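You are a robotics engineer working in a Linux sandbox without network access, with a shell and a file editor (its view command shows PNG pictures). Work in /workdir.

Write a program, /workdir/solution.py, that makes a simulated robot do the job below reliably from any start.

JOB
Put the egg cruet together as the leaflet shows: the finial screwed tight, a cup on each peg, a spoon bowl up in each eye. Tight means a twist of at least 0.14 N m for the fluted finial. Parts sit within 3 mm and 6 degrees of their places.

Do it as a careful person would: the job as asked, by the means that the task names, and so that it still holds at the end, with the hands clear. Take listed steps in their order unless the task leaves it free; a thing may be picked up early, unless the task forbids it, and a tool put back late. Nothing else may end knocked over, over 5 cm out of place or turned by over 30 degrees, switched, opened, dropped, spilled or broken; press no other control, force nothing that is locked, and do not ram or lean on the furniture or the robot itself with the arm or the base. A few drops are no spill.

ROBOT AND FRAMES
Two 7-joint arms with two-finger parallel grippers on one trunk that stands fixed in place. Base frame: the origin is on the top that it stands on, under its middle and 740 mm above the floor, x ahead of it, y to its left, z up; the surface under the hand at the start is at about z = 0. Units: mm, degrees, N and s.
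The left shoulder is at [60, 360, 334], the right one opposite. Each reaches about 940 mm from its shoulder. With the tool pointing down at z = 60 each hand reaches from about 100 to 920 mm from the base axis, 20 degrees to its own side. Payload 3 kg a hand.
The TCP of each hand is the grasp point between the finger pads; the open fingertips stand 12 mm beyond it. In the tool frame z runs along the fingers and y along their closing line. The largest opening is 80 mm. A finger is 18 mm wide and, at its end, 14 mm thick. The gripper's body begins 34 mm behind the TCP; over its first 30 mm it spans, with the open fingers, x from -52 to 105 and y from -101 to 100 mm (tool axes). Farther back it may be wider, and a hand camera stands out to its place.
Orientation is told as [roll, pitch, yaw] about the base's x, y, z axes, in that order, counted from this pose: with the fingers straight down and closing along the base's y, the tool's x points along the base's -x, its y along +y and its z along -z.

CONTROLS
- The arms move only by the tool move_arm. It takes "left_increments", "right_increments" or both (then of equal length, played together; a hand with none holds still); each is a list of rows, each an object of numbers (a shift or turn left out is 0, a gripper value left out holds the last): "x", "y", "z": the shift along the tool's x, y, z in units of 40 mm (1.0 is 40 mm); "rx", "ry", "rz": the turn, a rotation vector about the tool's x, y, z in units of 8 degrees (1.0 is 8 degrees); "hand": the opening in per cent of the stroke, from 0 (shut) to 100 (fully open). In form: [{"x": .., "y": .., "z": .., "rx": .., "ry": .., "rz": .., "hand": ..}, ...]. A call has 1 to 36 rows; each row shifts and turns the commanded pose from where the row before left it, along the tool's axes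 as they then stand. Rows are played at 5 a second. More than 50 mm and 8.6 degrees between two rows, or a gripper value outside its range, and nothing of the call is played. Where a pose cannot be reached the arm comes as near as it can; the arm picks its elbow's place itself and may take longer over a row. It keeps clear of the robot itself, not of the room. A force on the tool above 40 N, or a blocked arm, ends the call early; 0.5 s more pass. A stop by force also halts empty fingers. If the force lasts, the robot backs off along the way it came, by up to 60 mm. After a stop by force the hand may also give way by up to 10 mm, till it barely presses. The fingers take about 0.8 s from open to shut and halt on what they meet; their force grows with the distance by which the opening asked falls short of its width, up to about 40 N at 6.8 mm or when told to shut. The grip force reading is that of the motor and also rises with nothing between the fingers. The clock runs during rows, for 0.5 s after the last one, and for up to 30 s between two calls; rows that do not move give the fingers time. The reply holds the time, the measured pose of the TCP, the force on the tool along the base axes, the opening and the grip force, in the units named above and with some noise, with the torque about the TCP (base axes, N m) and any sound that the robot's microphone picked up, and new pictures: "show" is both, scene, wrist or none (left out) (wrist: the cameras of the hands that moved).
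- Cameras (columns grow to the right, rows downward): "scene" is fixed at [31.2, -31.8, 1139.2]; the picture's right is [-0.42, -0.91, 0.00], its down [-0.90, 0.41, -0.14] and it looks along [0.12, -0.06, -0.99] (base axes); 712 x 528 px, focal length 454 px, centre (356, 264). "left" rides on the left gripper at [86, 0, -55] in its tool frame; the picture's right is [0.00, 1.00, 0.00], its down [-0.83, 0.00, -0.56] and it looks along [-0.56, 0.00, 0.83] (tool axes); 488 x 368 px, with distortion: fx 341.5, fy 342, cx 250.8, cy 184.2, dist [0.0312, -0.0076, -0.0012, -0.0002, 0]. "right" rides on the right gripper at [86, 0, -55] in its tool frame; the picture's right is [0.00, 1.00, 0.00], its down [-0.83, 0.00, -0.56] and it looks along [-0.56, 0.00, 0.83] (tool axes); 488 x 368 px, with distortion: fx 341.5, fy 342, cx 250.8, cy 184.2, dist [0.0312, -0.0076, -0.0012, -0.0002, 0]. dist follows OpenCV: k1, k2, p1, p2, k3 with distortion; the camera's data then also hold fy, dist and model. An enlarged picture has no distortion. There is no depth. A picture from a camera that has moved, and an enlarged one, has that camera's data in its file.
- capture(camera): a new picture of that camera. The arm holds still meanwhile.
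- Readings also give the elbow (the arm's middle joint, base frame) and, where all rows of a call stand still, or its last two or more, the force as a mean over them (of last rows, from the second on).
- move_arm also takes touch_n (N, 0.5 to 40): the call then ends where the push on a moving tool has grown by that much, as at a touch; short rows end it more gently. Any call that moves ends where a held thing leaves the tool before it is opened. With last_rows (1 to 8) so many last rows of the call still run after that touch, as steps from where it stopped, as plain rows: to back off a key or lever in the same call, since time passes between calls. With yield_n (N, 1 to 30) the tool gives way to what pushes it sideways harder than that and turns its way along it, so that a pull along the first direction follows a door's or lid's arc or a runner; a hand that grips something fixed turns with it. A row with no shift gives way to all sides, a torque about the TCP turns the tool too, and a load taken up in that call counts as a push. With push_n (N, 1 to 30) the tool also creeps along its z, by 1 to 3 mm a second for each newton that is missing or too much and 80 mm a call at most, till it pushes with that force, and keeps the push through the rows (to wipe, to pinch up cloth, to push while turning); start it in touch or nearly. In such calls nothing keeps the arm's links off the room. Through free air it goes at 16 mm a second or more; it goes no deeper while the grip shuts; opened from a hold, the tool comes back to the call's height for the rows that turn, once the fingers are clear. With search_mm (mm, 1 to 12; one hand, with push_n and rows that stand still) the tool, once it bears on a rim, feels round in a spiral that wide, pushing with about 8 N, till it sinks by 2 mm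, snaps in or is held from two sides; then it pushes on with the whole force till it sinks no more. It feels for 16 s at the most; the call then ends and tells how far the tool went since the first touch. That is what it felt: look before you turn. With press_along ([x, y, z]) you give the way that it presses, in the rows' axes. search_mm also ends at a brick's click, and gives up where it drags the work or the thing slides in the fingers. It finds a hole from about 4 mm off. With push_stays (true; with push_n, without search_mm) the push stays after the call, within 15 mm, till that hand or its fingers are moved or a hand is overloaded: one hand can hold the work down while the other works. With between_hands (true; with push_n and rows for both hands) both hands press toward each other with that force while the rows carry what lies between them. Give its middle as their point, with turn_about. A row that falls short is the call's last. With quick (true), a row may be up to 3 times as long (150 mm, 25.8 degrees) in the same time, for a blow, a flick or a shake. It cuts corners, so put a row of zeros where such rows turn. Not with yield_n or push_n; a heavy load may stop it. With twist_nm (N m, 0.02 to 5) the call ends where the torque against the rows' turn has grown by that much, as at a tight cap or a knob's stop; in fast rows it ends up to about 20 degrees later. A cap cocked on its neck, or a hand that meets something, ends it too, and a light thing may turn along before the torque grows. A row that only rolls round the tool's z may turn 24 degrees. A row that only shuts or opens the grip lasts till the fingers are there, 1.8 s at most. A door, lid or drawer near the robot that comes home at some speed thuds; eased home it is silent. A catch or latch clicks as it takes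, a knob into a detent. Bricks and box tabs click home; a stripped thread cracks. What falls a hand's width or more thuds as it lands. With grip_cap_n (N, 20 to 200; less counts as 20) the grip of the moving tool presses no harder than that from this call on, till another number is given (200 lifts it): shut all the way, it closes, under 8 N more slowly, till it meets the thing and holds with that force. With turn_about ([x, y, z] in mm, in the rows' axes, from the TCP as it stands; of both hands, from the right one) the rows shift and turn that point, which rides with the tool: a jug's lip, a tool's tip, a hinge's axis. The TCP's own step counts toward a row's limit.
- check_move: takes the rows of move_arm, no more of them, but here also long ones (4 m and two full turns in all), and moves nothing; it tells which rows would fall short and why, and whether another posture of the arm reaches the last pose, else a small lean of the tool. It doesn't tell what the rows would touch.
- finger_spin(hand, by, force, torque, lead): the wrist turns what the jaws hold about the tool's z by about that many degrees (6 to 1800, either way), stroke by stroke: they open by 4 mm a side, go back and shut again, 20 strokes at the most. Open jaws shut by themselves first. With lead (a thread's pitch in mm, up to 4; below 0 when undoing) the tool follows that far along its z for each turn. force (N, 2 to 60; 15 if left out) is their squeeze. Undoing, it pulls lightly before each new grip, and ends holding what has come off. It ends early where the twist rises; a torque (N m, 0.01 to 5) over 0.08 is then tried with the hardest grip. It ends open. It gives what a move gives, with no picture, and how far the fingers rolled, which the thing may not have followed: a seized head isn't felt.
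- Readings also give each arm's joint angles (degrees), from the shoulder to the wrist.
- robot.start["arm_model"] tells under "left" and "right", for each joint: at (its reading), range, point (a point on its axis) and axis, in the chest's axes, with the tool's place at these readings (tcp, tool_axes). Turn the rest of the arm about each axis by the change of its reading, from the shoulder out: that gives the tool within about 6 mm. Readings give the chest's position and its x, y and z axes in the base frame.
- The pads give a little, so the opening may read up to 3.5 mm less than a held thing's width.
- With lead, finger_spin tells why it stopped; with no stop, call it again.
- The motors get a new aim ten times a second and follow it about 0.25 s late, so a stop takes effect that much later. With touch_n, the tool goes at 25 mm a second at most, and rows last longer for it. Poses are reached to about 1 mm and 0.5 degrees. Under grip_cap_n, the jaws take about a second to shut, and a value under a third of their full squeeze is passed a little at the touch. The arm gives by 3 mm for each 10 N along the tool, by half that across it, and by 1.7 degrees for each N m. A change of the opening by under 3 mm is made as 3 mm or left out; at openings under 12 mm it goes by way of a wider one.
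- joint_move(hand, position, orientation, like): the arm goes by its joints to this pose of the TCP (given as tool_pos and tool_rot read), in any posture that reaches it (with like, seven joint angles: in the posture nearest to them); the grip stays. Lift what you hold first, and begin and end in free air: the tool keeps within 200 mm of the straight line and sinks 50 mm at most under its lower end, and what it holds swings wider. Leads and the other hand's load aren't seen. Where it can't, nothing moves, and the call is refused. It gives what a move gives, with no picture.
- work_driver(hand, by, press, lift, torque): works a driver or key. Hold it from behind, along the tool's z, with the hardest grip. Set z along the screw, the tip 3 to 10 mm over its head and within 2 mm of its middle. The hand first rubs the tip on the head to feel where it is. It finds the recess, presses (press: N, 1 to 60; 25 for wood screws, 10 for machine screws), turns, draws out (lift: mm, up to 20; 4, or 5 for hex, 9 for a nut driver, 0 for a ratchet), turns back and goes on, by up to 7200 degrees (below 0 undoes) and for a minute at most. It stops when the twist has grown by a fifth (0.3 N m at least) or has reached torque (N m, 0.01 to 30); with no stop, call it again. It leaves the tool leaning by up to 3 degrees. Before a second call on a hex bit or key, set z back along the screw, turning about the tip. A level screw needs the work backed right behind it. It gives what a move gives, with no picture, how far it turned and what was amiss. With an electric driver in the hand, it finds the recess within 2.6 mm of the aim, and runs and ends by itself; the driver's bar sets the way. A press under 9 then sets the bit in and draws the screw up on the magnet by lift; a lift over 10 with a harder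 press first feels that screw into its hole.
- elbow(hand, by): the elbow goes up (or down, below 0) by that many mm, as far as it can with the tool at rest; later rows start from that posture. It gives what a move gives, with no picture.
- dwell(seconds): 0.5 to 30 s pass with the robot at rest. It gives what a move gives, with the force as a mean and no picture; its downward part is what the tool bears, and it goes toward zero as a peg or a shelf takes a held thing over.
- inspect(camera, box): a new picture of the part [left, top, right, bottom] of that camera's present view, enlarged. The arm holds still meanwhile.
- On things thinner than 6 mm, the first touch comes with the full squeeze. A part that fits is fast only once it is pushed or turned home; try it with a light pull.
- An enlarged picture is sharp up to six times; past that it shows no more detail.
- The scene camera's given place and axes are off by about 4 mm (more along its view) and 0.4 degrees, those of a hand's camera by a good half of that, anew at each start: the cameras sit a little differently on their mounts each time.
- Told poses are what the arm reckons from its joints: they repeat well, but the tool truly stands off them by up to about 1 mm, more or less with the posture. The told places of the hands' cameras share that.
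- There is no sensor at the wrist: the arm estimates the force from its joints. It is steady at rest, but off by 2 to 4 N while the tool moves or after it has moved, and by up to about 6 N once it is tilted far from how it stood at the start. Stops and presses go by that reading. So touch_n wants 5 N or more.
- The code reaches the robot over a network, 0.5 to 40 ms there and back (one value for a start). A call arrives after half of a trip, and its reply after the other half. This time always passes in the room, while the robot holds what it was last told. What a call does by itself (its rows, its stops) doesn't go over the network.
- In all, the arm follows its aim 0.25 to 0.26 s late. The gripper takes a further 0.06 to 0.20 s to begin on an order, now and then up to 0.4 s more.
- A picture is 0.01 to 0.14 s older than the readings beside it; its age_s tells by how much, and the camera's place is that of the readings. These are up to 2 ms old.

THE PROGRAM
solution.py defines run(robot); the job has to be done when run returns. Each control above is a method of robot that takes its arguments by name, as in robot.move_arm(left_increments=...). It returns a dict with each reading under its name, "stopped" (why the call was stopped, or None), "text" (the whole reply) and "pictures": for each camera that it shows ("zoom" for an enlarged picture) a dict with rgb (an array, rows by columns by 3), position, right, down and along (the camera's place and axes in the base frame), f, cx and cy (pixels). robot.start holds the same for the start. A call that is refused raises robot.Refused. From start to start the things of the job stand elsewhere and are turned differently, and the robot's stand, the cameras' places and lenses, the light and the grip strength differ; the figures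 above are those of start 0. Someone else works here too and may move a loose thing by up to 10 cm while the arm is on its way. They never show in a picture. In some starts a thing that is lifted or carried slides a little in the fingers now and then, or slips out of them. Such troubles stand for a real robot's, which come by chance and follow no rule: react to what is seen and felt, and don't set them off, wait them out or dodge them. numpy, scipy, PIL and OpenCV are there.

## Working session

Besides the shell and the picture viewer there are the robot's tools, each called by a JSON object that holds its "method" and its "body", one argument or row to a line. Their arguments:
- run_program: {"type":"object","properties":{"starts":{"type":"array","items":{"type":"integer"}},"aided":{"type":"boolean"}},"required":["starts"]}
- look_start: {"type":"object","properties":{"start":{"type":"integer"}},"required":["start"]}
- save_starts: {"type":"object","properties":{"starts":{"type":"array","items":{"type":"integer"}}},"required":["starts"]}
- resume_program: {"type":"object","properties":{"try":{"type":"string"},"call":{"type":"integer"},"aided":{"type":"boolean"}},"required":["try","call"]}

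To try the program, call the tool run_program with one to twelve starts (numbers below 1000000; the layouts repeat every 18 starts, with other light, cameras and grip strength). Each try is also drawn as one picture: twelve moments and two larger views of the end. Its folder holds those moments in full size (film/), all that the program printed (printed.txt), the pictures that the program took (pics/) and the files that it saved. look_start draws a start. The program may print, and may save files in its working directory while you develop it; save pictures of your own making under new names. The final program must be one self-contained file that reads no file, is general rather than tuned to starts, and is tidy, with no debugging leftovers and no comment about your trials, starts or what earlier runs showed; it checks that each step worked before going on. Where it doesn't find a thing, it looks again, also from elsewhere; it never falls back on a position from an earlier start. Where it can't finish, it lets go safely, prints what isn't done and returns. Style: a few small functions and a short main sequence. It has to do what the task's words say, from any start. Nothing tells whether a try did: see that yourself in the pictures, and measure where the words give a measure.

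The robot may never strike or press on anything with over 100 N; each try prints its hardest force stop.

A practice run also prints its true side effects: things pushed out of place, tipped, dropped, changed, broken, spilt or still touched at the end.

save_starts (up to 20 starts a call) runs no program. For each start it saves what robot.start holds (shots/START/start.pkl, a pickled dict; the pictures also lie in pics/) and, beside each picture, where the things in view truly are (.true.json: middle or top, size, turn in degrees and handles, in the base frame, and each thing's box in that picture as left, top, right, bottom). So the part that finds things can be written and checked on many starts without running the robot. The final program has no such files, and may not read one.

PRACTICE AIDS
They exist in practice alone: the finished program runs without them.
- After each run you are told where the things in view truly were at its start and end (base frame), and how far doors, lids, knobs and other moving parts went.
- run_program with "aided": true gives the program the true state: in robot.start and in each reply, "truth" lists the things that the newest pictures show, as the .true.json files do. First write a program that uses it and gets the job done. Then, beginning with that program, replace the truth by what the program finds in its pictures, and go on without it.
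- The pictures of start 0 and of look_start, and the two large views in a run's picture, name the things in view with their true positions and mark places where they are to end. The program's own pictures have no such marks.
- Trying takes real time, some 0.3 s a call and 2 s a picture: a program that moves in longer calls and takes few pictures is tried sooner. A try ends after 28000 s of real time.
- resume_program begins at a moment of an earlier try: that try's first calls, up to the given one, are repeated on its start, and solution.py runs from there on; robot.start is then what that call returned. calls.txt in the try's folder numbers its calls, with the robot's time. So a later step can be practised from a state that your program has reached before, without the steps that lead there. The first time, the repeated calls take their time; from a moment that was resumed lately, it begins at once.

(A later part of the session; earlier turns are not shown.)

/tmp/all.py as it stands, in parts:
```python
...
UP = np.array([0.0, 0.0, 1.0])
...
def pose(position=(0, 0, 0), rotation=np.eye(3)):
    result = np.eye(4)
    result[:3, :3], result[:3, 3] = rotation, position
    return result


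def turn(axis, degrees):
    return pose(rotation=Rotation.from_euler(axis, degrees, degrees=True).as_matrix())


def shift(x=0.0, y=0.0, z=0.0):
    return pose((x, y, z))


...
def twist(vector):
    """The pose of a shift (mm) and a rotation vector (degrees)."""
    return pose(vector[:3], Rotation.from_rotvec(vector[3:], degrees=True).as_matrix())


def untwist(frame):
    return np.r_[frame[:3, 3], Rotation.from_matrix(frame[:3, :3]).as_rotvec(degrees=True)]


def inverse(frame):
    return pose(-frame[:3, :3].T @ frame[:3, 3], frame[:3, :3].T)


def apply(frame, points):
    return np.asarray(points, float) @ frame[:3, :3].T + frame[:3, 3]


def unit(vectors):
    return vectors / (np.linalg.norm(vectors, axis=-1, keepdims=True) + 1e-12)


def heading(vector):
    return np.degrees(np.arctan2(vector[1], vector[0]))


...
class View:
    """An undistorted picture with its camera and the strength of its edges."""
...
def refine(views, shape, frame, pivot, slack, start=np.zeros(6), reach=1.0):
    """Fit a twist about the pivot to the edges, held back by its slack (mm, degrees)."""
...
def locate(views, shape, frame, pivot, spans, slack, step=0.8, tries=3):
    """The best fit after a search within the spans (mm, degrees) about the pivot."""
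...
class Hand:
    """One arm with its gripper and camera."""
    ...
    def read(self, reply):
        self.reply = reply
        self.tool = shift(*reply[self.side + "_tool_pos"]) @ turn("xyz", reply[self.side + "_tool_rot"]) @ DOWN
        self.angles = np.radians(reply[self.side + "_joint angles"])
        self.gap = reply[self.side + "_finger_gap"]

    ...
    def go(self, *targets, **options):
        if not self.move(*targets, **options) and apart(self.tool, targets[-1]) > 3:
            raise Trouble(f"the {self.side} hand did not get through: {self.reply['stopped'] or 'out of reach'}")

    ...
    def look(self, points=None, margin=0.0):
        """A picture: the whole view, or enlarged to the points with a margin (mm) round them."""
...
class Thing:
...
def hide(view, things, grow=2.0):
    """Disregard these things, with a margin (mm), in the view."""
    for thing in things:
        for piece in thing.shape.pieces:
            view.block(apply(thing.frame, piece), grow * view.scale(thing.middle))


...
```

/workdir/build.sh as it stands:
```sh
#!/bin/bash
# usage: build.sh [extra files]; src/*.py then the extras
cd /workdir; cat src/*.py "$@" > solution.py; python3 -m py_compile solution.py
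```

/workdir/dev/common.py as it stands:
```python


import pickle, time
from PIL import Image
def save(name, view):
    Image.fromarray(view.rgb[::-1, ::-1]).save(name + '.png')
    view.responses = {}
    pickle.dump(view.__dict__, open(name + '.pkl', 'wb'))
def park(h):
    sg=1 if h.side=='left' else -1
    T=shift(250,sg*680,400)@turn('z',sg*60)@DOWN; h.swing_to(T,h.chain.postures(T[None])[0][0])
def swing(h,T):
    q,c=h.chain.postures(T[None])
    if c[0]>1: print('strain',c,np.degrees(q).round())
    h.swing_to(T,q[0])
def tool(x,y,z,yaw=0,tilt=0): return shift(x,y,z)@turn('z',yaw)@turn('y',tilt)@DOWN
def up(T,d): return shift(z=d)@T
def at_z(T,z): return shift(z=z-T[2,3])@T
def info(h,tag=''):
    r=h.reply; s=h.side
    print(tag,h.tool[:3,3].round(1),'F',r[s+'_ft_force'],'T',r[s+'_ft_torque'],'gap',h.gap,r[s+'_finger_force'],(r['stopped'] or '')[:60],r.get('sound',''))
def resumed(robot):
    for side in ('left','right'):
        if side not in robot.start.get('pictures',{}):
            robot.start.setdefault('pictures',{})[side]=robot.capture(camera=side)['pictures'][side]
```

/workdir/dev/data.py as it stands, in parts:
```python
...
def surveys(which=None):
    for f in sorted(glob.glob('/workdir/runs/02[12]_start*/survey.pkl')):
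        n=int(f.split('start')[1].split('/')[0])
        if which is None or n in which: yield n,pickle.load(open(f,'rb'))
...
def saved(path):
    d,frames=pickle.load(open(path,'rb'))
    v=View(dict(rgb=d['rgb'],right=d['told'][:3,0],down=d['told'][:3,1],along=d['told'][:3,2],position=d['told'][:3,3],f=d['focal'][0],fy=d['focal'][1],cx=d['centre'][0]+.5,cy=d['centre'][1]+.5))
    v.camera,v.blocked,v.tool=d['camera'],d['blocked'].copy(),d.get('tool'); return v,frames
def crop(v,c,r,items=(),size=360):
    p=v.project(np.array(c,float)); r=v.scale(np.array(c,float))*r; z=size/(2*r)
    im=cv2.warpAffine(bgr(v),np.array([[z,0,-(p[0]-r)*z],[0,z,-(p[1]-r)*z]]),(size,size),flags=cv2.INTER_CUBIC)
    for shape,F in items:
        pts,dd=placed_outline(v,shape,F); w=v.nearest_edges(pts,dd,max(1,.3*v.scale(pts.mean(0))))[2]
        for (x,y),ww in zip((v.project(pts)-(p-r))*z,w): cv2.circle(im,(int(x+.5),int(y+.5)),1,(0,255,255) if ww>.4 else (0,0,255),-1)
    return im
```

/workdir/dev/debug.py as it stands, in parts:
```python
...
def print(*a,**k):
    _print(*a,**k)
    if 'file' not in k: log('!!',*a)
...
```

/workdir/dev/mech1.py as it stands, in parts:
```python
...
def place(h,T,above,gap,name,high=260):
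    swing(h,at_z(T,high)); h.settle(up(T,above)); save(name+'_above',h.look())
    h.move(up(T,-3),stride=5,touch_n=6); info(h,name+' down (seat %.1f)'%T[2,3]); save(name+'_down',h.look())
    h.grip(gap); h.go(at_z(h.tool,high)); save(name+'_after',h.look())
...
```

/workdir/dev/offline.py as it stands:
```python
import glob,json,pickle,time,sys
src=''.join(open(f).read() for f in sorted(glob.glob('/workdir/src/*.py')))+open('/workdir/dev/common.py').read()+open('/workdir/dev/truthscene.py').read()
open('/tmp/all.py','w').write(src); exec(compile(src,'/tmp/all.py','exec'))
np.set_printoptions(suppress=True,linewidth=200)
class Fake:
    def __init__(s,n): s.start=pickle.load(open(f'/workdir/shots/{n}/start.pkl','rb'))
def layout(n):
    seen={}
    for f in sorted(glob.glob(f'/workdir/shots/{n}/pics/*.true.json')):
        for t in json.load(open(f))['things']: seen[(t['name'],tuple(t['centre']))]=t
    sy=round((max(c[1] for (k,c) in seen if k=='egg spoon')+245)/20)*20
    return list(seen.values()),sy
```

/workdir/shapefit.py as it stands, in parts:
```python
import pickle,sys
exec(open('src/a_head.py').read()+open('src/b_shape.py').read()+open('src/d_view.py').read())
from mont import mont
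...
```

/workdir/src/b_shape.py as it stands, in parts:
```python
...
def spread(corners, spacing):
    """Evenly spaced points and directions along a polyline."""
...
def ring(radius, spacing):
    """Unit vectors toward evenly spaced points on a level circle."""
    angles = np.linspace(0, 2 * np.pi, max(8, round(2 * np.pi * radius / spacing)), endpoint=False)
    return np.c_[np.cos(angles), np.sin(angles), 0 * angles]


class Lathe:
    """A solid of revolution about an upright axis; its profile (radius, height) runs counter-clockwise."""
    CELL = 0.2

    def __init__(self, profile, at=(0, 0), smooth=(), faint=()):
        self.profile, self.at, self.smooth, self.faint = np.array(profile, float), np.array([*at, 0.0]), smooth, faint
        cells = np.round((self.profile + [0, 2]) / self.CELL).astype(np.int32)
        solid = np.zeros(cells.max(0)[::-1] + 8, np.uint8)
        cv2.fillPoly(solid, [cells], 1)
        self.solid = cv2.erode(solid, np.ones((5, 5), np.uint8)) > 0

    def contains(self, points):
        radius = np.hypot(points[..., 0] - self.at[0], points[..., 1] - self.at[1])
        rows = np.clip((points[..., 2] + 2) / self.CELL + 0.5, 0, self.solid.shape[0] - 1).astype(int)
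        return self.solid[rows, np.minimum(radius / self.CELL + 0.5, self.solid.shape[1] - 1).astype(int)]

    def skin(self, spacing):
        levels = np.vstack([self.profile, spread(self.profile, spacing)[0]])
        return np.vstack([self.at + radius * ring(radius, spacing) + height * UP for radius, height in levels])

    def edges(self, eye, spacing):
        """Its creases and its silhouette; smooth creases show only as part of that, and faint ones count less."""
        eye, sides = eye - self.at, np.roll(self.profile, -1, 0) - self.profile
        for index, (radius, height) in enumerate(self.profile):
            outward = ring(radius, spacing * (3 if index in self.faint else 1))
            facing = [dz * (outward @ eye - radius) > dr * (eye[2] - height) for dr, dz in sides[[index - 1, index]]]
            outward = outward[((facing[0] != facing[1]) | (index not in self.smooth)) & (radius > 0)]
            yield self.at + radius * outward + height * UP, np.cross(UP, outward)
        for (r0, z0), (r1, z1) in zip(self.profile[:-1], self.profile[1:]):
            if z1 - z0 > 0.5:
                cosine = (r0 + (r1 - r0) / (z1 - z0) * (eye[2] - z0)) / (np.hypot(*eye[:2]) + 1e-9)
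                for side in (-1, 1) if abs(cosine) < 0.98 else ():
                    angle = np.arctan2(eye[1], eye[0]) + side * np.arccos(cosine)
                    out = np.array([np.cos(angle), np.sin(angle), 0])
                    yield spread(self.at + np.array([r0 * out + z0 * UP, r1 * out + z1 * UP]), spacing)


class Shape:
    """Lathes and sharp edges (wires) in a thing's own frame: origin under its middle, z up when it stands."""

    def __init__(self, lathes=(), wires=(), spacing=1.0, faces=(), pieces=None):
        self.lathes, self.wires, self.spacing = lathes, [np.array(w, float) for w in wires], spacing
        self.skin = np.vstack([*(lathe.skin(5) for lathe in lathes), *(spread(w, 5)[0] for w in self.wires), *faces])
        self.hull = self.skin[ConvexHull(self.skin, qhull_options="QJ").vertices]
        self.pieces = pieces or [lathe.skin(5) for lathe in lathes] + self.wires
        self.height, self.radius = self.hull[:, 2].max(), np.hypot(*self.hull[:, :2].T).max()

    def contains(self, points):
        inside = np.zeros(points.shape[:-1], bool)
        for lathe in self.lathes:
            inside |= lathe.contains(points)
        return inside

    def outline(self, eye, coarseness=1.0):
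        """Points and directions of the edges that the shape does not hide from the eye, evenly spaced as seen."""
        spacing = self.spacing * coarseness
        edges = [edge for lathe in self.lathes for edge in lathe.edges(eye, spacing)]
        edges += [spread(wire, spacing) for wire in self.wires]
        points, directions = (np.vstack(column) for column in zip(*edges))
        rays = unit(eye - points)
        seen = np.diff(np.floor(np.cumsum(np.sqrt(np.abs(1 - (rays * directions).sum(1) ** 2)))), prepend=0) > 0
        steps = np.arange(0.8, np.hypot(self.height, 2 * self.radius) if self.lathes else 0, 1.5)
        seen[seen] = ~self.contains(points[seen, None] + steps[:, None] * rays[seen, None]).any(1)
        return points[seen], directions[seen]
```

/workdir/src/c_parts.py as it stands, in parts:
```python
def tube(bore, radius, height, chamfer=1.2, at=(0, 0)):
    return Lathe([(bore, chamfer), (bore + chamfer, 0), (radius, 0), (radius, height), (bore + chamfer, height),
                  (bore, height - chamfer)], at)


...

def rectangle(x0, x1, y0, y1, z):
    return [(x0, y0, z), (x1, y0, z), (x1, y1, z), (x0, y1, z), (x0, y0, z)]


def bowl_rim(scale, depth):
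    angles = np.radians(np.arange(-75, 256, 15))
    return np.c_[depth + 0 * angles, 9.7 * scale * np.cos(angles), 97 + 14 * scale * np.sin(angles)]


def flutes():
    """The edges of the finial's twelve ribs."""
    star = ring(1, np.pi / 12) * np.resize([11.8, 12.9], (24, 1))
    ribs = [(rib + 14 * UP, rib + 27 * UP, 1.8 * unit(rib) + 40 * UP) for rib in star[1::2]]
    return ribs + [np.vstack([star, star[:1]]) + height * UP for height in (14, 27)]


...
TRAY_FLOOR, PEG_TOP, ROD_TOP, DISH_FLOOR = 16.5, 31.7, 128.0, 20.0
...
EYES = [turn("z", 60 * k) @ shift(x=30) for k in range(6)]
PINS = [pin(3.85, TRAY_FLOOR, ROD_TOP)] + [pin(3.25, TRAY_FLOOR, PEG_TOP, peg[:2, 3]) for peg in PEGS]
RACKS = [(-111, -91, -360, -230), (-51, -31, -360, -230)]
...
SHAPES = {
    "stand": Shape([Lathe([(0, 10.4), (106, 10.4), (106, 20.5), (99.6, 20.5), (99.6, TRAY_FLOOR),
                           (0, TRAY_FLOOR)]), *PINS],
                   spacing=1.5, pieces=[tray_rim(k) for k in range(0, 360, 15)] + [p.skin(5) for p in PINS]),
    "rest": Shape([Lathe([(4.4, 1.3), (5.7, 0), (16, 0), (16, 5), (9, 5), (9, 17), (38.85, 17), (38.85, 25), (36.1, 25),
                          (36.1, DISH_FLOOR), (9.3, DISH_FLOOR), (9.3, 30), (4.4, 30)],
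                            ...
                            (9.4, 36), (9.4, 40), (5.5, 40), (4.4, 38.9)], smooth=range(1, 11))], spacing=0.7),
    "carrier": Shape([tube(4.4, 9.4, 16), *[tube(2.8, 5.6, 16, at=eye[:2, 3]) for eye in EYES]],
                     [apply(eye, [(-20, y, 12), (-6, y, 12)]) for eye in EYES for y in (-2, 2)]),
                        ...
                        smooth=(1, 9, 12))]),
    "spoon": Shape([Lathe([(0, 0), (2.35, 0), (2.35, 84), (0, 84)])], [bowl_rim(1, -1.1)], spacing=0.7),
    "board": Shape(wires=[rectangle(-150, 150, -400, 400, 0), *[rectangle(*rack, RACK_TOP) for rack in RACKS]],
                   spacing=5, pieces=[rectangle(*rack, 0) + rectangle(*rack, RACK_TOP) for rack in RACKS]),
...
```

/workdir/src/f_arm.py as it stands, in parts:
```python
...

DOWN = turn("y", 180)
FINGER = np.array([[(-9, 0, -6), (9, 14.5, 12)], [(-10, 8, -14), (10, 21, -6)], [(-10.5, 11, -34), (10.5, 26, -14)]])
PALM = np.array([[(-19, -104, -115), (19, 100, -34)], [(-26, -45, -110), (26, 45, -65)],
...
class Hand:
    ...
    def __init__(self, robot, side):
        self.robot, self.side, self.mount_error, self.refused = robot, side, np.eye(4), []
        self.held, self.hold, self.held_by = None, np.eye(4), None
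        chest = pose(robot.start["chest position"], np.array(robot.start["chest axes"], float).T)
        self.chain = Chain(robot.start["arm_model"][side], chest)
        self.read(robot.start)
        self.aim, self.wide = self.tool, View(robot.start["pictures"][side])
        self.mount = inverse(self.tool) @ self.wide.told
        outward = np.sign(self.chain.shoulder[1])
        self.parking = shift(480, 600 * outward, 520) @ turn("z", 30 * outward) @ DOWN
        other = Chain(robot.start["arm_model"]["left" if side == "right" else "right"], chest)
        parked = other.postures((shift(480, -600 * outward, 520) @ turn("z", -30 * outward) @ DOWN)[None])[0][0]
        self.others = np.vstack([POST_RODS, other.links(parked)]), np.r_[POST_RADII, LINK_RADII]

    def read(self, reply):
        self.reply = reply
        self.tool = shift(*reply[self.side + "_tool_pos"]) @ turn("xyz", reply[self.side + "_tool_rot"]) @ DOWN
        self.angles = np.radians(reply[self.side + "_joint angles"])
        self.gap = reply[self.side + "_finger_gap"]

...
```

{"method": "resume_program", "body": {
  "try": "026_start38",
  "call": 603
}}

```text
start 38: the program crashed; ended at 1346 s after 22 calls; force stops 0; side effects: ec spoon5 is still touched; picture: runs/029_start38/film.png
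truly, at the start (base frame, mm): spoon rest middle [464.0, 38.0, 24.0], turned 93.0 degrees; cream column middle [373.0, 15.0, 29.0], turned -54.0 degrees; spoon carrier middle [482.0, -313.0, 17.0], turned 6.0 degrees; black collar middle [284.0, 141.0, 16.0], turned 59.0 degrees; plated egg cup middle [110.0, 33.0, 27.0], turned 172.0 degrees; egg spoon middle [254.0, -365.0, 65.0], turned -90.0 degrees; plated egg cup middle [219.0, 226.0, 36.0], turned -172.0 degrees; egg spoon middle [254.0, -415.0, 65.0], turned -90.0 degrees; plated egg cup middle [332.0, 103.0, 36.0], turned 95.0 degrees; egg spoon middle [254.0, -465.0, 65.0], turned -90.0 degrees; plated egg cup middle [383.0, 249.0, 36.0], turned -91.0 degrees; egg spoon middle [314.0, -366.0, 65.0], turned -90.0 degrees; plated egg cup middle [501.0, 134.0, 36.0], turned -36.0 degrees; egg spoon middle [314.0, -415.0, 65.0], turned -90.0 degrees; plated egg cup middle [322.0, 274.0, 36.0], turned -10.0 degrees; egg spoon middle [314.0, -465.0, 65.0], turned -90.0 degrees
truly, at the end (base frame, mm): spoon rest middle [356.0, -120.0, 40.0], turned 166.0 degrees; cream column middle [355.0, -119.0, 75.0], turned -74.0 degrees; spoon carrier middle [355.0, -119.0, 103.0], turned 150.0 degrees; plated egg cup middle [290.0, -158.0, 52.0], turned 6.0 degrees; egg spoon middle [254.0, -365.0, 65.0], turned -90.0 degrees; plated egg cup middle [289.0, -83.0, 52.0], turned -53.0 degrees; plated egg cup middle [421.0, -83.0, 52.0], turned -103.0 degrees; plated egg cup middle [355.0, -44.0, 52.0], turned -97.0 degrees; plated egg cup middle [421.0, -158.0, 52.0], turned 8.0 degrees; egg spoon middle [371.0, -95.0, 173.0], turned 150.0 degrees; fluted finial middle [355.0, -120.0, 146.0], turned 24.0 degrees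; cruet stand middle [355.0, -120.0, 73.0], turned -90.0 degrees; cruet board middle [355.0, -120.0, 22.0], turned -90.0 degrees; cruet leaflet middle [630.0, -120.0, 133.0], turned -90.0 degrees
(0, 0, 0) [ 0.   0.  -0.1] [-0.5, 46.1, -119.7] [  -0.62   46.03 -119.76]
(1, 0, 0) [ 1.2  0.1 -0.4] [-0.5, 46.1, -119.7] [  -0.49   46.2  -119.67]
(2, 0, 0) [ 2.6  0.2 -0.5] [-0.5, 46.1, -119.7] [  -0.44   46.1  -119.61]
(3, 0, 0) [ 3.5 -0.4 -0.3] [-0.5, 46.1, -119.7] [  -0.51   46.09 -119.64]
(2, 0, 0) [ 2.6  0.  -0.3] [-0.5, 46.1, -119.7] [  -0.53   46.09 -119.69]
(1, 0, 0) [ 1.8  0.2 -0.2] [-0.5, 46.1, -119.7] [  -0.58   46.07 -119.64]
(0, 0, 0) [ 0.5  0.2 -0.2] [-0.5, 46.1, -119.7] [  -0.54   46.12 -119.69]
(-1, 0, 0) [-0.5  0.8 -0.2] [-0.5, 46.1, -119.7] [  -0.49   46.08 -119.61]
(0, 0, 0) [ 0.4  0.2 -0.2] [-0.5, 46.1, -119.7] [  -0.56   46.07 -119.64]
(0, 0, 8) [0.5 0.1 8. ] [-0.5, 46.1, -119.7] [  -0.69   46.12 -119.84]
(0, 0, 0) [0.5 0.2 0.5] [-0.5, 46.1, -119.7] [  -0.55   46.1  -119.73]
(0, 0, 8) [0.4 0.  7.7] [-0.5, 46.1, -119.7] [  -0.43   46.11 -119.57]
(1, 0, 0) [1.6 0.4 0. ] [-0.5, 46.1, -119.7] [  -0.58   46.06 -119.65]
(1, 0, 8) [1.4 0.1 7.8] [-0.5, 46.1, -119.7] [  -0.51   46.12 -119.67]
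(-1, 0, 0) [-0.3  0.6  0.2] [-0.5, 46.1, -119.7] [  -0.52   46.06 -119.63]
(-1, 0, 8) [-0.4  0.5  8.2] [-0.5, 46.1, -119.7] [  -0.49   46.13 -119.67]
(0, 1, 0) [ 0.   1.1 -0.1] [-0.5, 46.1, -119.7] [  -0.46   46.12 -119.54]
(0, 1, 8) [0.2 1.2 7.6] [-0.5, 46.1, -119.7] [  -0.52   46.18 -119.64]
(0, -1, 0) [ 0.8 -0.4  0.1] [-0.5, 46.1, -119.7] [  -0.61   46.05 -119.75]
Traceback (most recent call last):
  File "solution.py", line 1526, in run
    p=robot.capture(camera='right'); v=View(p['pictures']['right']); print(p['right_tool_pos'],p['right_tool_rot'], untwist(inverse(h.tool)@v.told@inverse(h.mount)).round(2))
                                                                           ~^^^^^^^^^^^^^^^^^^
KeyError: 'right_tool_pos'
```

```bash
cd /workdir && cat > dev/fine.py <<'E'


def run(robot):
    np.set_printoptions(suppress=True, linewidth=200)
    resumed(robot)
    h = Hand(robot, 'right')
    print(h.reply['right_tool_pos'],h.reply['right_tool_rot'],untwist(h.mount).round(2))
    print({k:v for k,v in robot.start['pictures']['right'].items() if k!='rgb'})
    for d in [(0,0,0),(0,0,20),(0,0,40)]:
        for rot in (0,5,-3):
            h.go(shift(*d)@h.tool@turn('z',rot)@turn('x',rot/5),rest=3)
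            v=h.look(); z=h.look(h.tool[None,:3,3],10)
            print(h.reply['right_tool_pos'],h.reply['right_tool_rot'],untwist(inverse(h.tool)@v.told).round(2),untwist(inverse(h.tool)@z.told).round(2))
E
./build.sh dev/common.py dev/fine.py; cat > /tmp/t21.py <<'E'
exec(open('/workdir/dev/data.py').read())
for n in (0,2,5,7):
    for s in('left','right'):
        h=Hand(Fake(n),s); print(n,s,untwist(h.mount).round(2),h.reply[s+'_tool_rot'])
E
python3 /tmp/t21.py; ls runs/026_start38/pics | head -5
```

```text
0 left [ 85.4    0.5  -54.6  -26.85 -26.8   87.06] [0.0, 0.0, 0.0]
0 right [ 86.1   -0.25 -55.3  -26.83 -26.83  86.98] [0.0, 0.0, 0.1]
2 left [ 85.5    0.65 -54.1  -26.66 -26.88  87.04] [0.0, 0.0, 0.1]
2 right [ 86.1   -0.25 -54.95 -26.64 -26.86  87.01] [0.0, -0.1, 0.1]
5 left [ 85.6   -0.6  -54.3  -26.79 -26.82  86.91] [0.0, 0.0, 0.0]
5 right [ 84.9    0.35 -55.7  -26.78 -26.81  86.97] [0.0, 0.0, 0.1]
7 left [ 86.1    0.45 -54.4  -26.82 -26.76  87.19] [0.0, 0.0, 0.1]
7 right [ 85.4   -0.3  -55.4  -26.77 -26.7   87.16] [0.1, 0.0, 0.0]
000_left.json
000_left.png
000_right.json
000_right.png
000_scene.json
```

{"method": "resume_program", "body": {
  "try": "026_start38",
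  "call": 603
}}

```text
start 38: the program ran to its end; ended at 1333 s after 29 calls; force stops 0; side effects: ec spoon5 is still touched; picture: runs/030_start38/film.png
truly, at the start (base frame, mm): spoon rest middle [464.0, 38.0, 24.0], turned 93.0 degrees; cream column middle [373.0, 15.0, 29.0], turned -54.0 degrees; spoon carrier middle [482.0, -313.0, 17.0], turned 6.0 degrees; black collar middle [284.0, 141.0, 16.0], turned 59.0 degrees; plated egg cup middle [110.0, 33.0, 27.0], turned 172.0 degrees; egg spoon middle [254.0, -365.0, 65.0], turned -90.0 degrees; plated egg cup middle [219.0, 226.0, 36.0], turned -172.0 degrees; egg spoon middle [254.0, -415.0, 65.0], turned -90.0 degrees; plated egg cup middle [332.0, 103.0, 36.0], turned 95.0 degrees; egg spoon middle [254.0, -465.0, 65.0], turned -90.0 degrees; plated egg cup middle [383.0, 249.0, 36.0], turned -91.0 degrees; egg spoon middle [314.0, -366.0, 65.0], turned -90.0 degrees; plated egg cup middle [501.0, 134.0, 36.0], turned -36.0 degrees; egg spoon middle [314.0, -415.0, 65.0], turned -90.0 degrees; plated egg cup middle [322.0, 274.0, 36.0], turned -10.0 degrees; egg spoon middle [314.0, -465.0, 65.0], turned -90.0 degrees
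truly, at the end (base frame, mm): spoon rest middle [356.0, -120.0, 40.0], turned 166.0 degrees; cream column middle [355.0, -119.0, 75.0], turned -74.0 degrees; spoon carrier middle [355.0, -119.0, 103.0], turned 150.0 degrees; black collar middle [355.0, -120.0, 118.0], turned -77.0 degrees; plated egg cup middle [290.0, -158.0, 52.0], turned 6.0 degrees; egg spoon middle [254.0, -365.0, 65.0], turned -90.0 degrees; plated egg cup middle [289.0, -83.0, 52.0], turned -53.0 degrees; plated egg cup middle [356.0, -196.0, 52.0], turned 88.0 degrees; plated egg cup middle [421.0, -83.0, 52.0], turned -103.0 degrees; plated egg cup middle [355.0, -44.0, 52.0], turned -97.0 degrees; plated egg cup middle [421.0, -158.0, 52.0], turned 8.0 degrees; egg spoon middle [369.0, -92.0, 351.0], turned 146.0 degrees; fluted finial middle [355.0, -120.0, 146.0], turned 24.0 degrees; cruet stand middle [355.0, -120.0, 73.0], turned -90.0 degrees; cruet board middle [355.0, -120.0, 22.0], turned -90.0 degrees; cruet leaflet middle [630.0, -120.0, 133.0], turned -90.0 degrees
[370.3, -94.6, 217.7] [-0.5, 46.1, -119.7] [ 85.59   0.3  -55.71 -26.94 -26.8   87.09]
{'position': array([380.5, -78.3, 318. ]), 'right': array([ 0.8711, -0.4909, -0.005 ]), 'down': array([-0.4815, -0.8523, -0.2044]), 'along': array([ 0.0962,  0.1806, -0.9788]), 'f': 341.5, 'cx': 250.8, 'cy': 184.2, 'fy': 342.0, 'dist': array([ 0.0312, -0.0076, -0.0012, -0.0002,  0.    ]), 'model': 'radial', 'age_s': 0.095}
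[370.3, -94.6, 217.6] [-0.5, 46.1, -119.7] [ 85.67   0.3  -55.78 -26.93 -26.81  87.08] [ 85.67   0.3  -55.78 -26.93 -26.81  87.08]
[370.8, -94.1, 217.3] [-6.5, 45.8, -126.7] [ 86.14   0.36 -55.83 -26.96 -26.74  87.16] [ 86.2    0.31 -55.76 -26.96 -26.73  87.15]
[371.1, -93.4, 217.3] [-3.0, 46.2, -122.7] [ 85.9    0.5  -55.73 -26.89 -26.76  87.09] [ 85.9    0.5  -55.73 -26.89 -26.76  87.09]
[371.8, -93.0, 237.4] [-3.1, 46.3, -122.7] [ 85.92   0.41 -55.51 -27.04 -26.78  87.13] [ 85.92   0.41 -55.51 -27.03 -26.78  87.13]
[371.9, -93.3, 256.9] [-9.0, 45.9, -129.7] [ 86.07   0.48 -55.49 -26.97 -26.73  87.14] [ 86.07   0.48 -55.49 -26.97 -26.73  87.14]
[372.4, -93.6, 276.9] [-5.3, 46.6, -125.6] [ 86.2    0.4  -55.53 -27.   -26.8   87.14] [ 86.2    0.4  -55.53 -27.   -26.8   87.14]
[372.5, -93.6, 316.6] [-5.3, 46.6, -125.6] [ 86.01   0.15 -55.57 -27.01 -26.77  87.16] [ 86.01   0.15 -55.57 -27.01 -26.77  87.16]
[372.4, -93.7, 356.6] [-11.3, 46.1, -132.6] [ 85.89   0.49 -55.71 -26.99 -26.73  87.17] [ 85.89   0.49 -55.71 -26.99 -26.73  87.17]
[372.4, -93.9, 396.3] [-7.4, 46.8, -128.5] [ 85.92   0.15 -55.66 -26.97 -26.79  87.1 ] [ 85.92   0.15 -55.66 -26.97 -26.79  87.1 ]
```

```bash
cd /workdir && cat > /tmp/t22.py <<'E'
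exec(open('/workdir/dev/data.py').read())
M=[]
for n in range(18):
    for s in('left','right'):
        h=Hand(Fake(n),s); M.append(untwist(h.mount))
M=np.array(M); print(M.mean(0).round(2),M.std(0).round(2))
nom=twist(M.mean(0))
for n,d in surveys((18,20,23)):
    print(n, untwist(inverse(nom)@d['mount']).round(2))
    for tag,p,T,q,g in d['shots'][:400]:
        if 'dist' not in p or p['dist'] is None: continue
        v=View(p); C=v.told@inverse(nom)
        print('   ',tag,T[:3,3].round(),'yaw %d tilt %d'%(heading(np.cross(T[:3,1],UP)),np.degrees(np.arcsin(T[2,0]))),'base diff',(C[:3,3]-T[:3,3]).round(2),Rotation.from_matrix(C[:3,:3]@T[:3,:3].T).as_rotvec(degrees=True).round(2))
E
python3 /tmp/t22.py | head -70
```

```text
[ 85.61   0.19 -54.79 -26.78 -26.8   87.09] [0.5  0.46 0.55 0.07 0.06 0.06]
18 [ 0.06 -0.65  0.27 -0.07 -0.05 -0.03]
    first [390.  -1. 427.] yaw 0 tilt 34 base diff [-0.43  0.29 -0.61] [-0.03 -0.03 -0.02]
    cal [ 370. -111.  285.] yaw -158 tilt 12 base diff [-0.51  0.43 -0.28] [-0.07  0.01  0.03]
    cal [ 349. -103.  185.] yaw -58 tilt 11 base diff [-0.61  0.16 -0.57] [-0.09  0.   -0.03]
    cal [ 346. -126.  235.] yaw 42 tilt 11 base diff [-0.57  0.07 -0.18] [-0.06 -0.07 -0.04]
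    survey [500. 140. 337.] yaw 0 tilt 34 base diff [-0.77  0.3  -0.38] [-0.07 -0.07  0.05]
    survey [501. 420. 337.] yaw 0 tilt 34 base diff [-0.67  0.13 -0.26] [-0.03 -0.03 -0.04]
    survey [251. 420. 337.] yaw 0 tilt 34 base diff [-0.34  0.05 -0.35] [-0.02 -0.04 -0.04]
    survey [250. 140. 337.] yaw 0 tilt 33 base diff [-0.71  0.01 -0.53] [-0.05  0.01 -0.01]
    survey [ 250. -140.  337.] yaw 0 tilt 34 base diff [-0.56  0.02 -0.47] [-0.08 -0.05  0.  ]
    survey [ 251. -333.  326.] yaw 0 tilt 33 base diff [-0.91 -0.04 -0.42] [-0.02 -0.01 -0.03]
    survey [ 463. -344.  331.] yaw -179 tilt 25 base diff [-0.36  0.74 -0.54] [-0.04 -0.01  0.04]
    survey [ 420. -140.  337.] yaw 179 tilt 34 base diff [-0.24  0.39 -0.58] [-0.04 -0.02  0.  ]
20 [-0.69 -0.48  0.02  0.02  0.01 -0.02]
    first [391.   0. 427.] yaw 0 tilt 34 base diff [-0.52 -0.63 -0.41] [ 0.02  0.06 -0.01]
    cal [ 368. -114.  285.] yaw -158 tilt 12 base diff [-0.62 -0.16 -0.62] [ 0.03  0.03 -0.07]
    cal [ 345. -107.  185.] yaw -58 tilt 11 base diff [-0.89 -0.45 -0.43] [-0.07  0.02 -0.02]
    cal [ 342. -130.  235.] yaw 41 tilt 11 base diff [-0.56 -0.4  -0.4 ] [ 0.02  0.06 -0.01]
    survey [501. 141. 336.] yaw 0 tilt 34 base diff [-0.59 -0.51 -0.24] [-0.01  0.   -0.05]
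    survey [501. 421. 336.] yaw 0 tilt 34 base diff [-0.63 -0.75 -0.38] [ 0.02  0.01 -0.07]
    survey [251. 421. 337.] yaw 0 tilt 34 base diff [-0.73 -0.57 -0.58] [ 0.02  0.01 -0.07]
    survey [250. 141. 336.] yaw 0 tilt 34 base diff [-0.59 -0.63 -0.25] [ 0.01 -0.02 -0.03]
    survey [ 250. -139.  336.] yaw 0 tilt 34 base diff [-0.54 -0.52 -0.52] [ 0.06 -0.03 -0.03]
    survey [ 250. -332.  324.] yaw 0 tilt 32 base diff [-0.55 -0.73 -0.19] [ 0.   -0.03 -0.06]
    survey [ 464. -344.  330.] yaw -179 tilt 25 base diff [-0.83 -0.13 -0.51] [-0.05  0.05 -0.04]
    survey [ 420. -141.  336.] yaw -179 tilt 34 base diff [-0.7   0.06 -0.2 ] [-0.01  0.06 -0.06]
23 [-0.94 -0.57  0.5   0.11 -0.09  0.02]
    first [390.   1. 427.] yaw 0 tilt 33 base diff [-0.28 -0.89 -0.6 ] [-0.05  0.11 -0.02]
    cal [371. -16. 285.] yaw -152 tilt 11 base diff [-0.26 -0.35 -0.51] [-0.01  0.11 -0.03]
    cal [348. -11. 185.] yaw -52 tilt 12 base diff [-0.22 -0.56 -0.46] [-0.09  0.05 -0.06]
    cal [348. -34. 235.] yaw 47 tilt 12 base diff [ 0.07 -0.85 -0.55] [-0.08  0.07  0.03]
    survey [501. 142. 337.] yaw 0 tilt 33 base diff [-0.28 -0.82 -0.2 ] [-0.07  0.11 -0.05]
    survey [500. 421. 338.] yaw 0 tilt 34 base diff [-0.12 -0.59 -0.19] [-0.04  0.08 -0.02]
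    survey [251. 422. 337.] yaw 0 tilt 34 base diff [-0.12 -1.   -0.59] [-0.04  0.08 -0.01]
    survey [251. 142. 337.] yaw 0 tilt 33 base diff [-0.17 -0.75 -0.5 ] [-0.05  0.11 -0.02]
    survey [ 251. -139.  337.] yaw 0 tilt 34 base diff [-0.33 -0.73 -0.54] [-0.06  0.05 -0.02]
    survey [ 251. -332.  325.] yaw 0 tilt 32 base diff [-0.06 -0.99 -0.39] [-0.03  0.06  0.01]
    survey [ 463. -345.  331.] yaw -179 tilt 25 base diff [ 0.04 -0.55 -0.3 ] [-0.11  0.14 -0.05]
    survey [ 419. -141.  337.] yaw -179 tilt 34 base diff [ 0.05 -0.61 -0.21] [-0.11  0.13 -0.07]
```

```bash
cd /workdir
cat > dev/sub.py <<'E'
def sub(path,a,b):
    path='/workdir/src/'+path; s=open(path).read(); assert s.count(a)==1,(path,a,s.count(a)); open(path,'w').write(s.replace(a,b))
def cut(path,a,b,new):
    """replace from the start of a up to (not including) b; b=None: to the end"""
    path='/workdir/src/'+path; s=open(path).read(); assert s.count(a)==1,(path,a,s.count(a)); i=s.index(a); j=len(s) if b is None else s.index(b,i+1)
    open(path,'w').write(s[:i]+new+s[j:])
E
cp -r src /tmp/src_ctx4; cat > /tmp/e10.py <<'E'
exec(open('/workdir/dev/sub.py').read())
cut('b_shape.py','class Lathe:','class Shape:','''class Lathe:
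    """A solid of revolution about the z of its place, which may stretch it; its profile runs counter-clockwise."""
    CELL = 0.2

    def __init__(self, profile, place=np.eye(4), smooth=(), faint=()):
        self.profile, self.place, self.smooth, self.faint = np.array(profile, float), place, smooth, faint
        cells = np.round((self.profile + [0, 2]) / self.CELL).astype(np.int32)
        solid = np.zeros(cells.max(0)[::-1] + 8, np.uint8)
        cv2.fillPoly(solid, [cells], 1)
        self.solid, self.inward = cv2.erode(solid, np.ones((5, 5), np.uint8)) > 0, np.linalg.inv(place)

    def contains(self, points):
        x, y, z = np.moveaxis(apply(self.inward, points), -1, 0)
        rows = np.clip((z + 2) / self.CELL + 0.5, 0, self.solid.shape[0] - 1).astype(int)
        return self.solid[rows, np.minimum(np.hypot(x, y) / self.CELL + 0.5, self.solid.shape[1] - 1).astype(int)]

    def skin(self, spacing):
        levels = np.vstack([self.profile, spread(self.profile, spacing)[0]])
        return apply(self.place, np.vstack([radius * ring(radius, spacing) + height * UP for radius, height in levels]))

    def edges(self, eye, spacing):
        """Its creases and its silhouette; smooth creases show only as part of that, and faint ones count less."""
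        eye, sides, edges = apply(self.inward, eye), np.roll(self.profile, -1, 0) - self.profile, []
        for index, (radius, height) in enumerate(self.profile):
            outward = ring(radius, spacing * (3 if index in self.faint else 1))
            facing = [dz * (outward @ eye - radius) > dr * (eye[2] - height) for dr, dz in sides[[index - 1, index]]]
            outward = outward[((facing[0] != facing[1]) | (index not in self.smooth)) & (radius > 0)]
            edges.append((radius * outward + height * UP, np.cross(UP, outward)))
        for (r0, z0), (r1, z1) in zip(self.profile[:-1], self.profile[1:]):
            if z1 - z0 > 0.5:
                cosine = (r0 + (r1 - r0) / (z1 - z0) * (eye[2] - z0)) / (np.hypot(*eye[:2]) + 1e-9)
                for side in (-1, 1) if abs(cosine) < 0.98 else ():
                    angle = np.arctan2(eye[1], eye[0]) + side * np.arccos(cosine)
                    out = np.array([np.cos(angle), np.sin(angle), 0])
                    edges.append(spread(np.array([r0 * out + z0 * UP, r1 * out + z1 * UP]), spacing))
        return [(apply(self.place, points), unit(directions @ self.place[:3, :3].T)) for points, directions in edges]


''')
cut('c_parts.py','def tube(','def rectangle','''def tube(bore, radius, height, place=np.eye(4)):
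    return Lathe([(bore, 1.2), (bore + 1.2, 0), (radius, 0), (radius, height), (bore + 1.2, height),
                  (bore, height - 1.2)], place)


def pin(radius, foot, top, place=np.eye(4)):
    return Lathe([(0, foot), (radius, foot), (radius, top - 1), (radius - 1, top), (0, top)], place, smooth=(2,))


''')
cut('c_parts.py','def bowl_rim','def flutes','''def spoon_from(height):
    """The spoon above that height; its hollow faces -x."""
    oval = shift(-1.1, 0, 97) @ turn("y", 90) @ np.diag([1.44, 1, 1, 1])
    return Shape([Lathe([(0, height), (2.35, height), (2.35, 84), (0, 84)], smooth=(2,), faint=(1,) if height else ()),
                  Lathe([(0, 0), (9.7, 0), (8, 2.2), (4.4, 3.7), (0, 4.1)], oval, smooth=(2, 3))], spacing=0.7)


''')
sub('c_parts.py','pin(3.25, TRAY_FLOOR, PEG_TOP, peg[:2, 3])','pin(3.25, TRAY_FLOOR, PEG_TOP, peg)')
sub('c_parts.py','tube(2.8, 5.6, 16, at=eye[:2, 3])','tube(2.8, 5.6, 16, eye)')
sub('c_parts.py','''    "spoon": Shape([Lathe([(0, 0), (2.35, 0), (2.35, 84), (0, 84)])], [bowl_rim(1, -1.1)], spacing=0.7),
''','''    "spoon": spoon_from(0),
    "bowl": spoon_from(68),
    "eye": Shape([tube(2.8, 5.6, 16)], spacing=0.4),
''')
sub('f_arm.py','''DOWN = turn("y", 180)
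''','''DOWN, CAMERA_PLACE = turn("y", 180), (85.7, 0, -54.9)
''')
sub('f_arm.py','''        self.held, self.hold, self.held_by = None, np.eye(4), None
''','''        self.held, self.hold, self.held_by, self.zero_error = None, np.eye(4), None, np.zeros(3)
''')
sub('f_arm.py','''        self.read(robot.start)
        self.aim, self.wide = self.tool, View(robot.start["pictures"][side])
        self.mount = inverse(self.tool) @ self.wide.told
''','''        self.read(robot.start)
        self.wide = View(robot.start["pictures"][side])
        self.mount = pose(CAMERA_PLACE, (inverse(self.tool) @ self.wide.told)[:3, :3])
        self.aim = self.wide.told @ inverse(self.mount)
        self.zero_error, self.tool = (self.tool - self.aim)[:3, 3], self.aim
''')
sub('f_arm.py','''        self.tool = shift(*reply[self.side + "_tool_pos"]) @ turn("xyz", reply[self.side + "_tool_rot"]) @ DOWN
''','''        position, angles = reply[self.side + "_tool_pos"] - self.zero_error, reply[self.side + "_tool_rot"]
        self.tool = shift(*position) @ turn("xyz", angles) @ DOWN
''')
E
python3 /tmp/e10.py; cat > /tmp/t23.py <<'E'
exec(open('/workdir/dev/data.py').read())
R='/workdir/runs/026_start38/'
ims=[]
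for n in (488,539,589):
    v,fr=saved(R+'o%03d_confirm_spoon.pkl'%n); known=fr[0]
    fit=locate([v],SHAPES['bowl'],known,known@shift(z=25),(2,2,0,3,3,0),(1.5,1.5,0.2,3,3,2))
    print(n,fit.share,fit.shown,fit.evidence,untwist(inverse(known)@fit.frame).round(1))
    for d in ((8,0),(0,14),(-9,5)):
        k=shift(*d)@known; f=locate([v],SHAPES['bowl'],k,k@shift(z=25),(2,2,0,3,3,0),(1.5,1.5,0.2,3,3,2)); print('   off',d,round(f.share,2))
    ims.append(crop(v,apply(fit.frame,90*UP),17,[(SHAPES['bowl'],fit.frame)],480))
for n in (599,611,647):
    v,fr=saved(R+'o%03d_measure_hold_spoon.pkl'%n)
    fit=refine([v],SHAPES['spoon'],fr[1],v.tool,(.6,.15,.6,1,2,.6),reach=1.2); print(n,fit.share,fit.shown,fit.evidence,untwist(inverse(fr[1])@fit.frame).round(1))
    ims.append(crop(v,apply(fit.frame,70*UP),17,[(SHAPES['spoon'],fit.frame)],480))
cv2.imwrite('/workdir/v/m.png',np.vstack([np.hstack(ims[:3]),np.hstack(ims[3:])]))
for n in (603,607,611,615,626,630,634,638,647,651,655,659):
    v,fr=saved(R+'o%03d_measure_hold_spoon.pkl'%n)
    hide(v,[Thing('spoon',fr[1])],0.4); out=[]
    for d in ((0,0),(1.5,1),(-1.5,-1)):
        e=shift(370.9+d[0],-93.7+d[1],95.5); f=locate([v],SHAPES['eye'],e,e,(2.5,2.5,0,0,0,0),(2,2,.1,0,0,0),0.4); out.append(f.frame[:2,3].round(1))
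    print(n,*out,'share %.2f shown %.2f ev %.0f'%(f.share,f.shown,f.evidence))
E
rm -f v/m.png; python3 /tmp/t23.py
```

```text
488 0.8051917482389949 0.9999999843750003 20.39259032110697 [ 1.5  0.   0.   0.5 -2.  -0.1]
   off (8, 0) 0.41
   off (0, 14) 0.43
   off (-9, 5) 0.14
539 0.8282011669913719 0.9999999843750003 21.423412281213462 [ 0.4 -0.1  0.  -0.5 -1.8 -0.2]
   off (8, 0) 0.59
   off (0, 14) 0.42
   off (-9, 5) 0.58
589 0.739913764581378 0.9999999886363637 24.018687898212885 [ 0.1  0.   0.   0.8 -1.1 -0.1]
   off (8, 0) 0.25
   off (0, 14) 0.22
   off (-9, 5) 0.64
599 0.6635919065138396 0.8455284484103378 22.82949079420752 [-0.1  0.   0.1  0.   0.  -0. ]
611 0.6940368618667523 0.8455284484103378 25.045883543899567 [ 0.  -0.   0.1 -0.   0.   0. ]
647 0.6152854326426364 0.8467741867195631 19.498479299233768 [ 0.   0.   0.2 -0.  -0.   0. ]
603 [371.  -93.8] [371.  -93.8] [371.  -93.9] share 0.55 shown 0.76 ev 17
607 [370.9 -93.7] [370.9 -93.7] [370.9 -93.7] share 0.56 shown 0.68 ev 16
611 [371.  -93.7] [371.  -93.7] [371.  -93.7] share 0.57 shown 0.69 ev 17
615 [370.8 -94. ] [370.8 -94. ] [370.8 -94. ] share 0.59 shown 0.68 ev 18
626 [371.  -93.6] [371.  -93.6] [371.  -93.6] share 0.56 shown 0.71 ev 16
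630 [370.9 -93.7] [370.9 -93.7] [370.9 -93.8] share 0.55 shown 0.70 ev 15
634 [370.7 -93.7] [370.7 -93.7] [370.7 -93.7] share 0.56 shown 0.74 ev 17
638 [370.9 -93.5] [370.9 -93.5] [370.9 -93.5] share 0.56 shown 0.70 ev 16
647 [371.  -93.5] [371.  -93.5] [371.  -93.5] share 0.56 shown 0.75 ev 17
651 [370.8 -93.7] [370.8 -93.7] [370.8 -93.7] share 0.56 shown 0.66 ev 16
655 [370.9 -94. ] [370.9 -94. ] [370.8 -94. ] share 0.58 shown 0.69 ev 17
659 [370.9 -93.8] [370.9 -93.8] [370.9 -93.8] share 0.57 shown 0.73 ev 18
```

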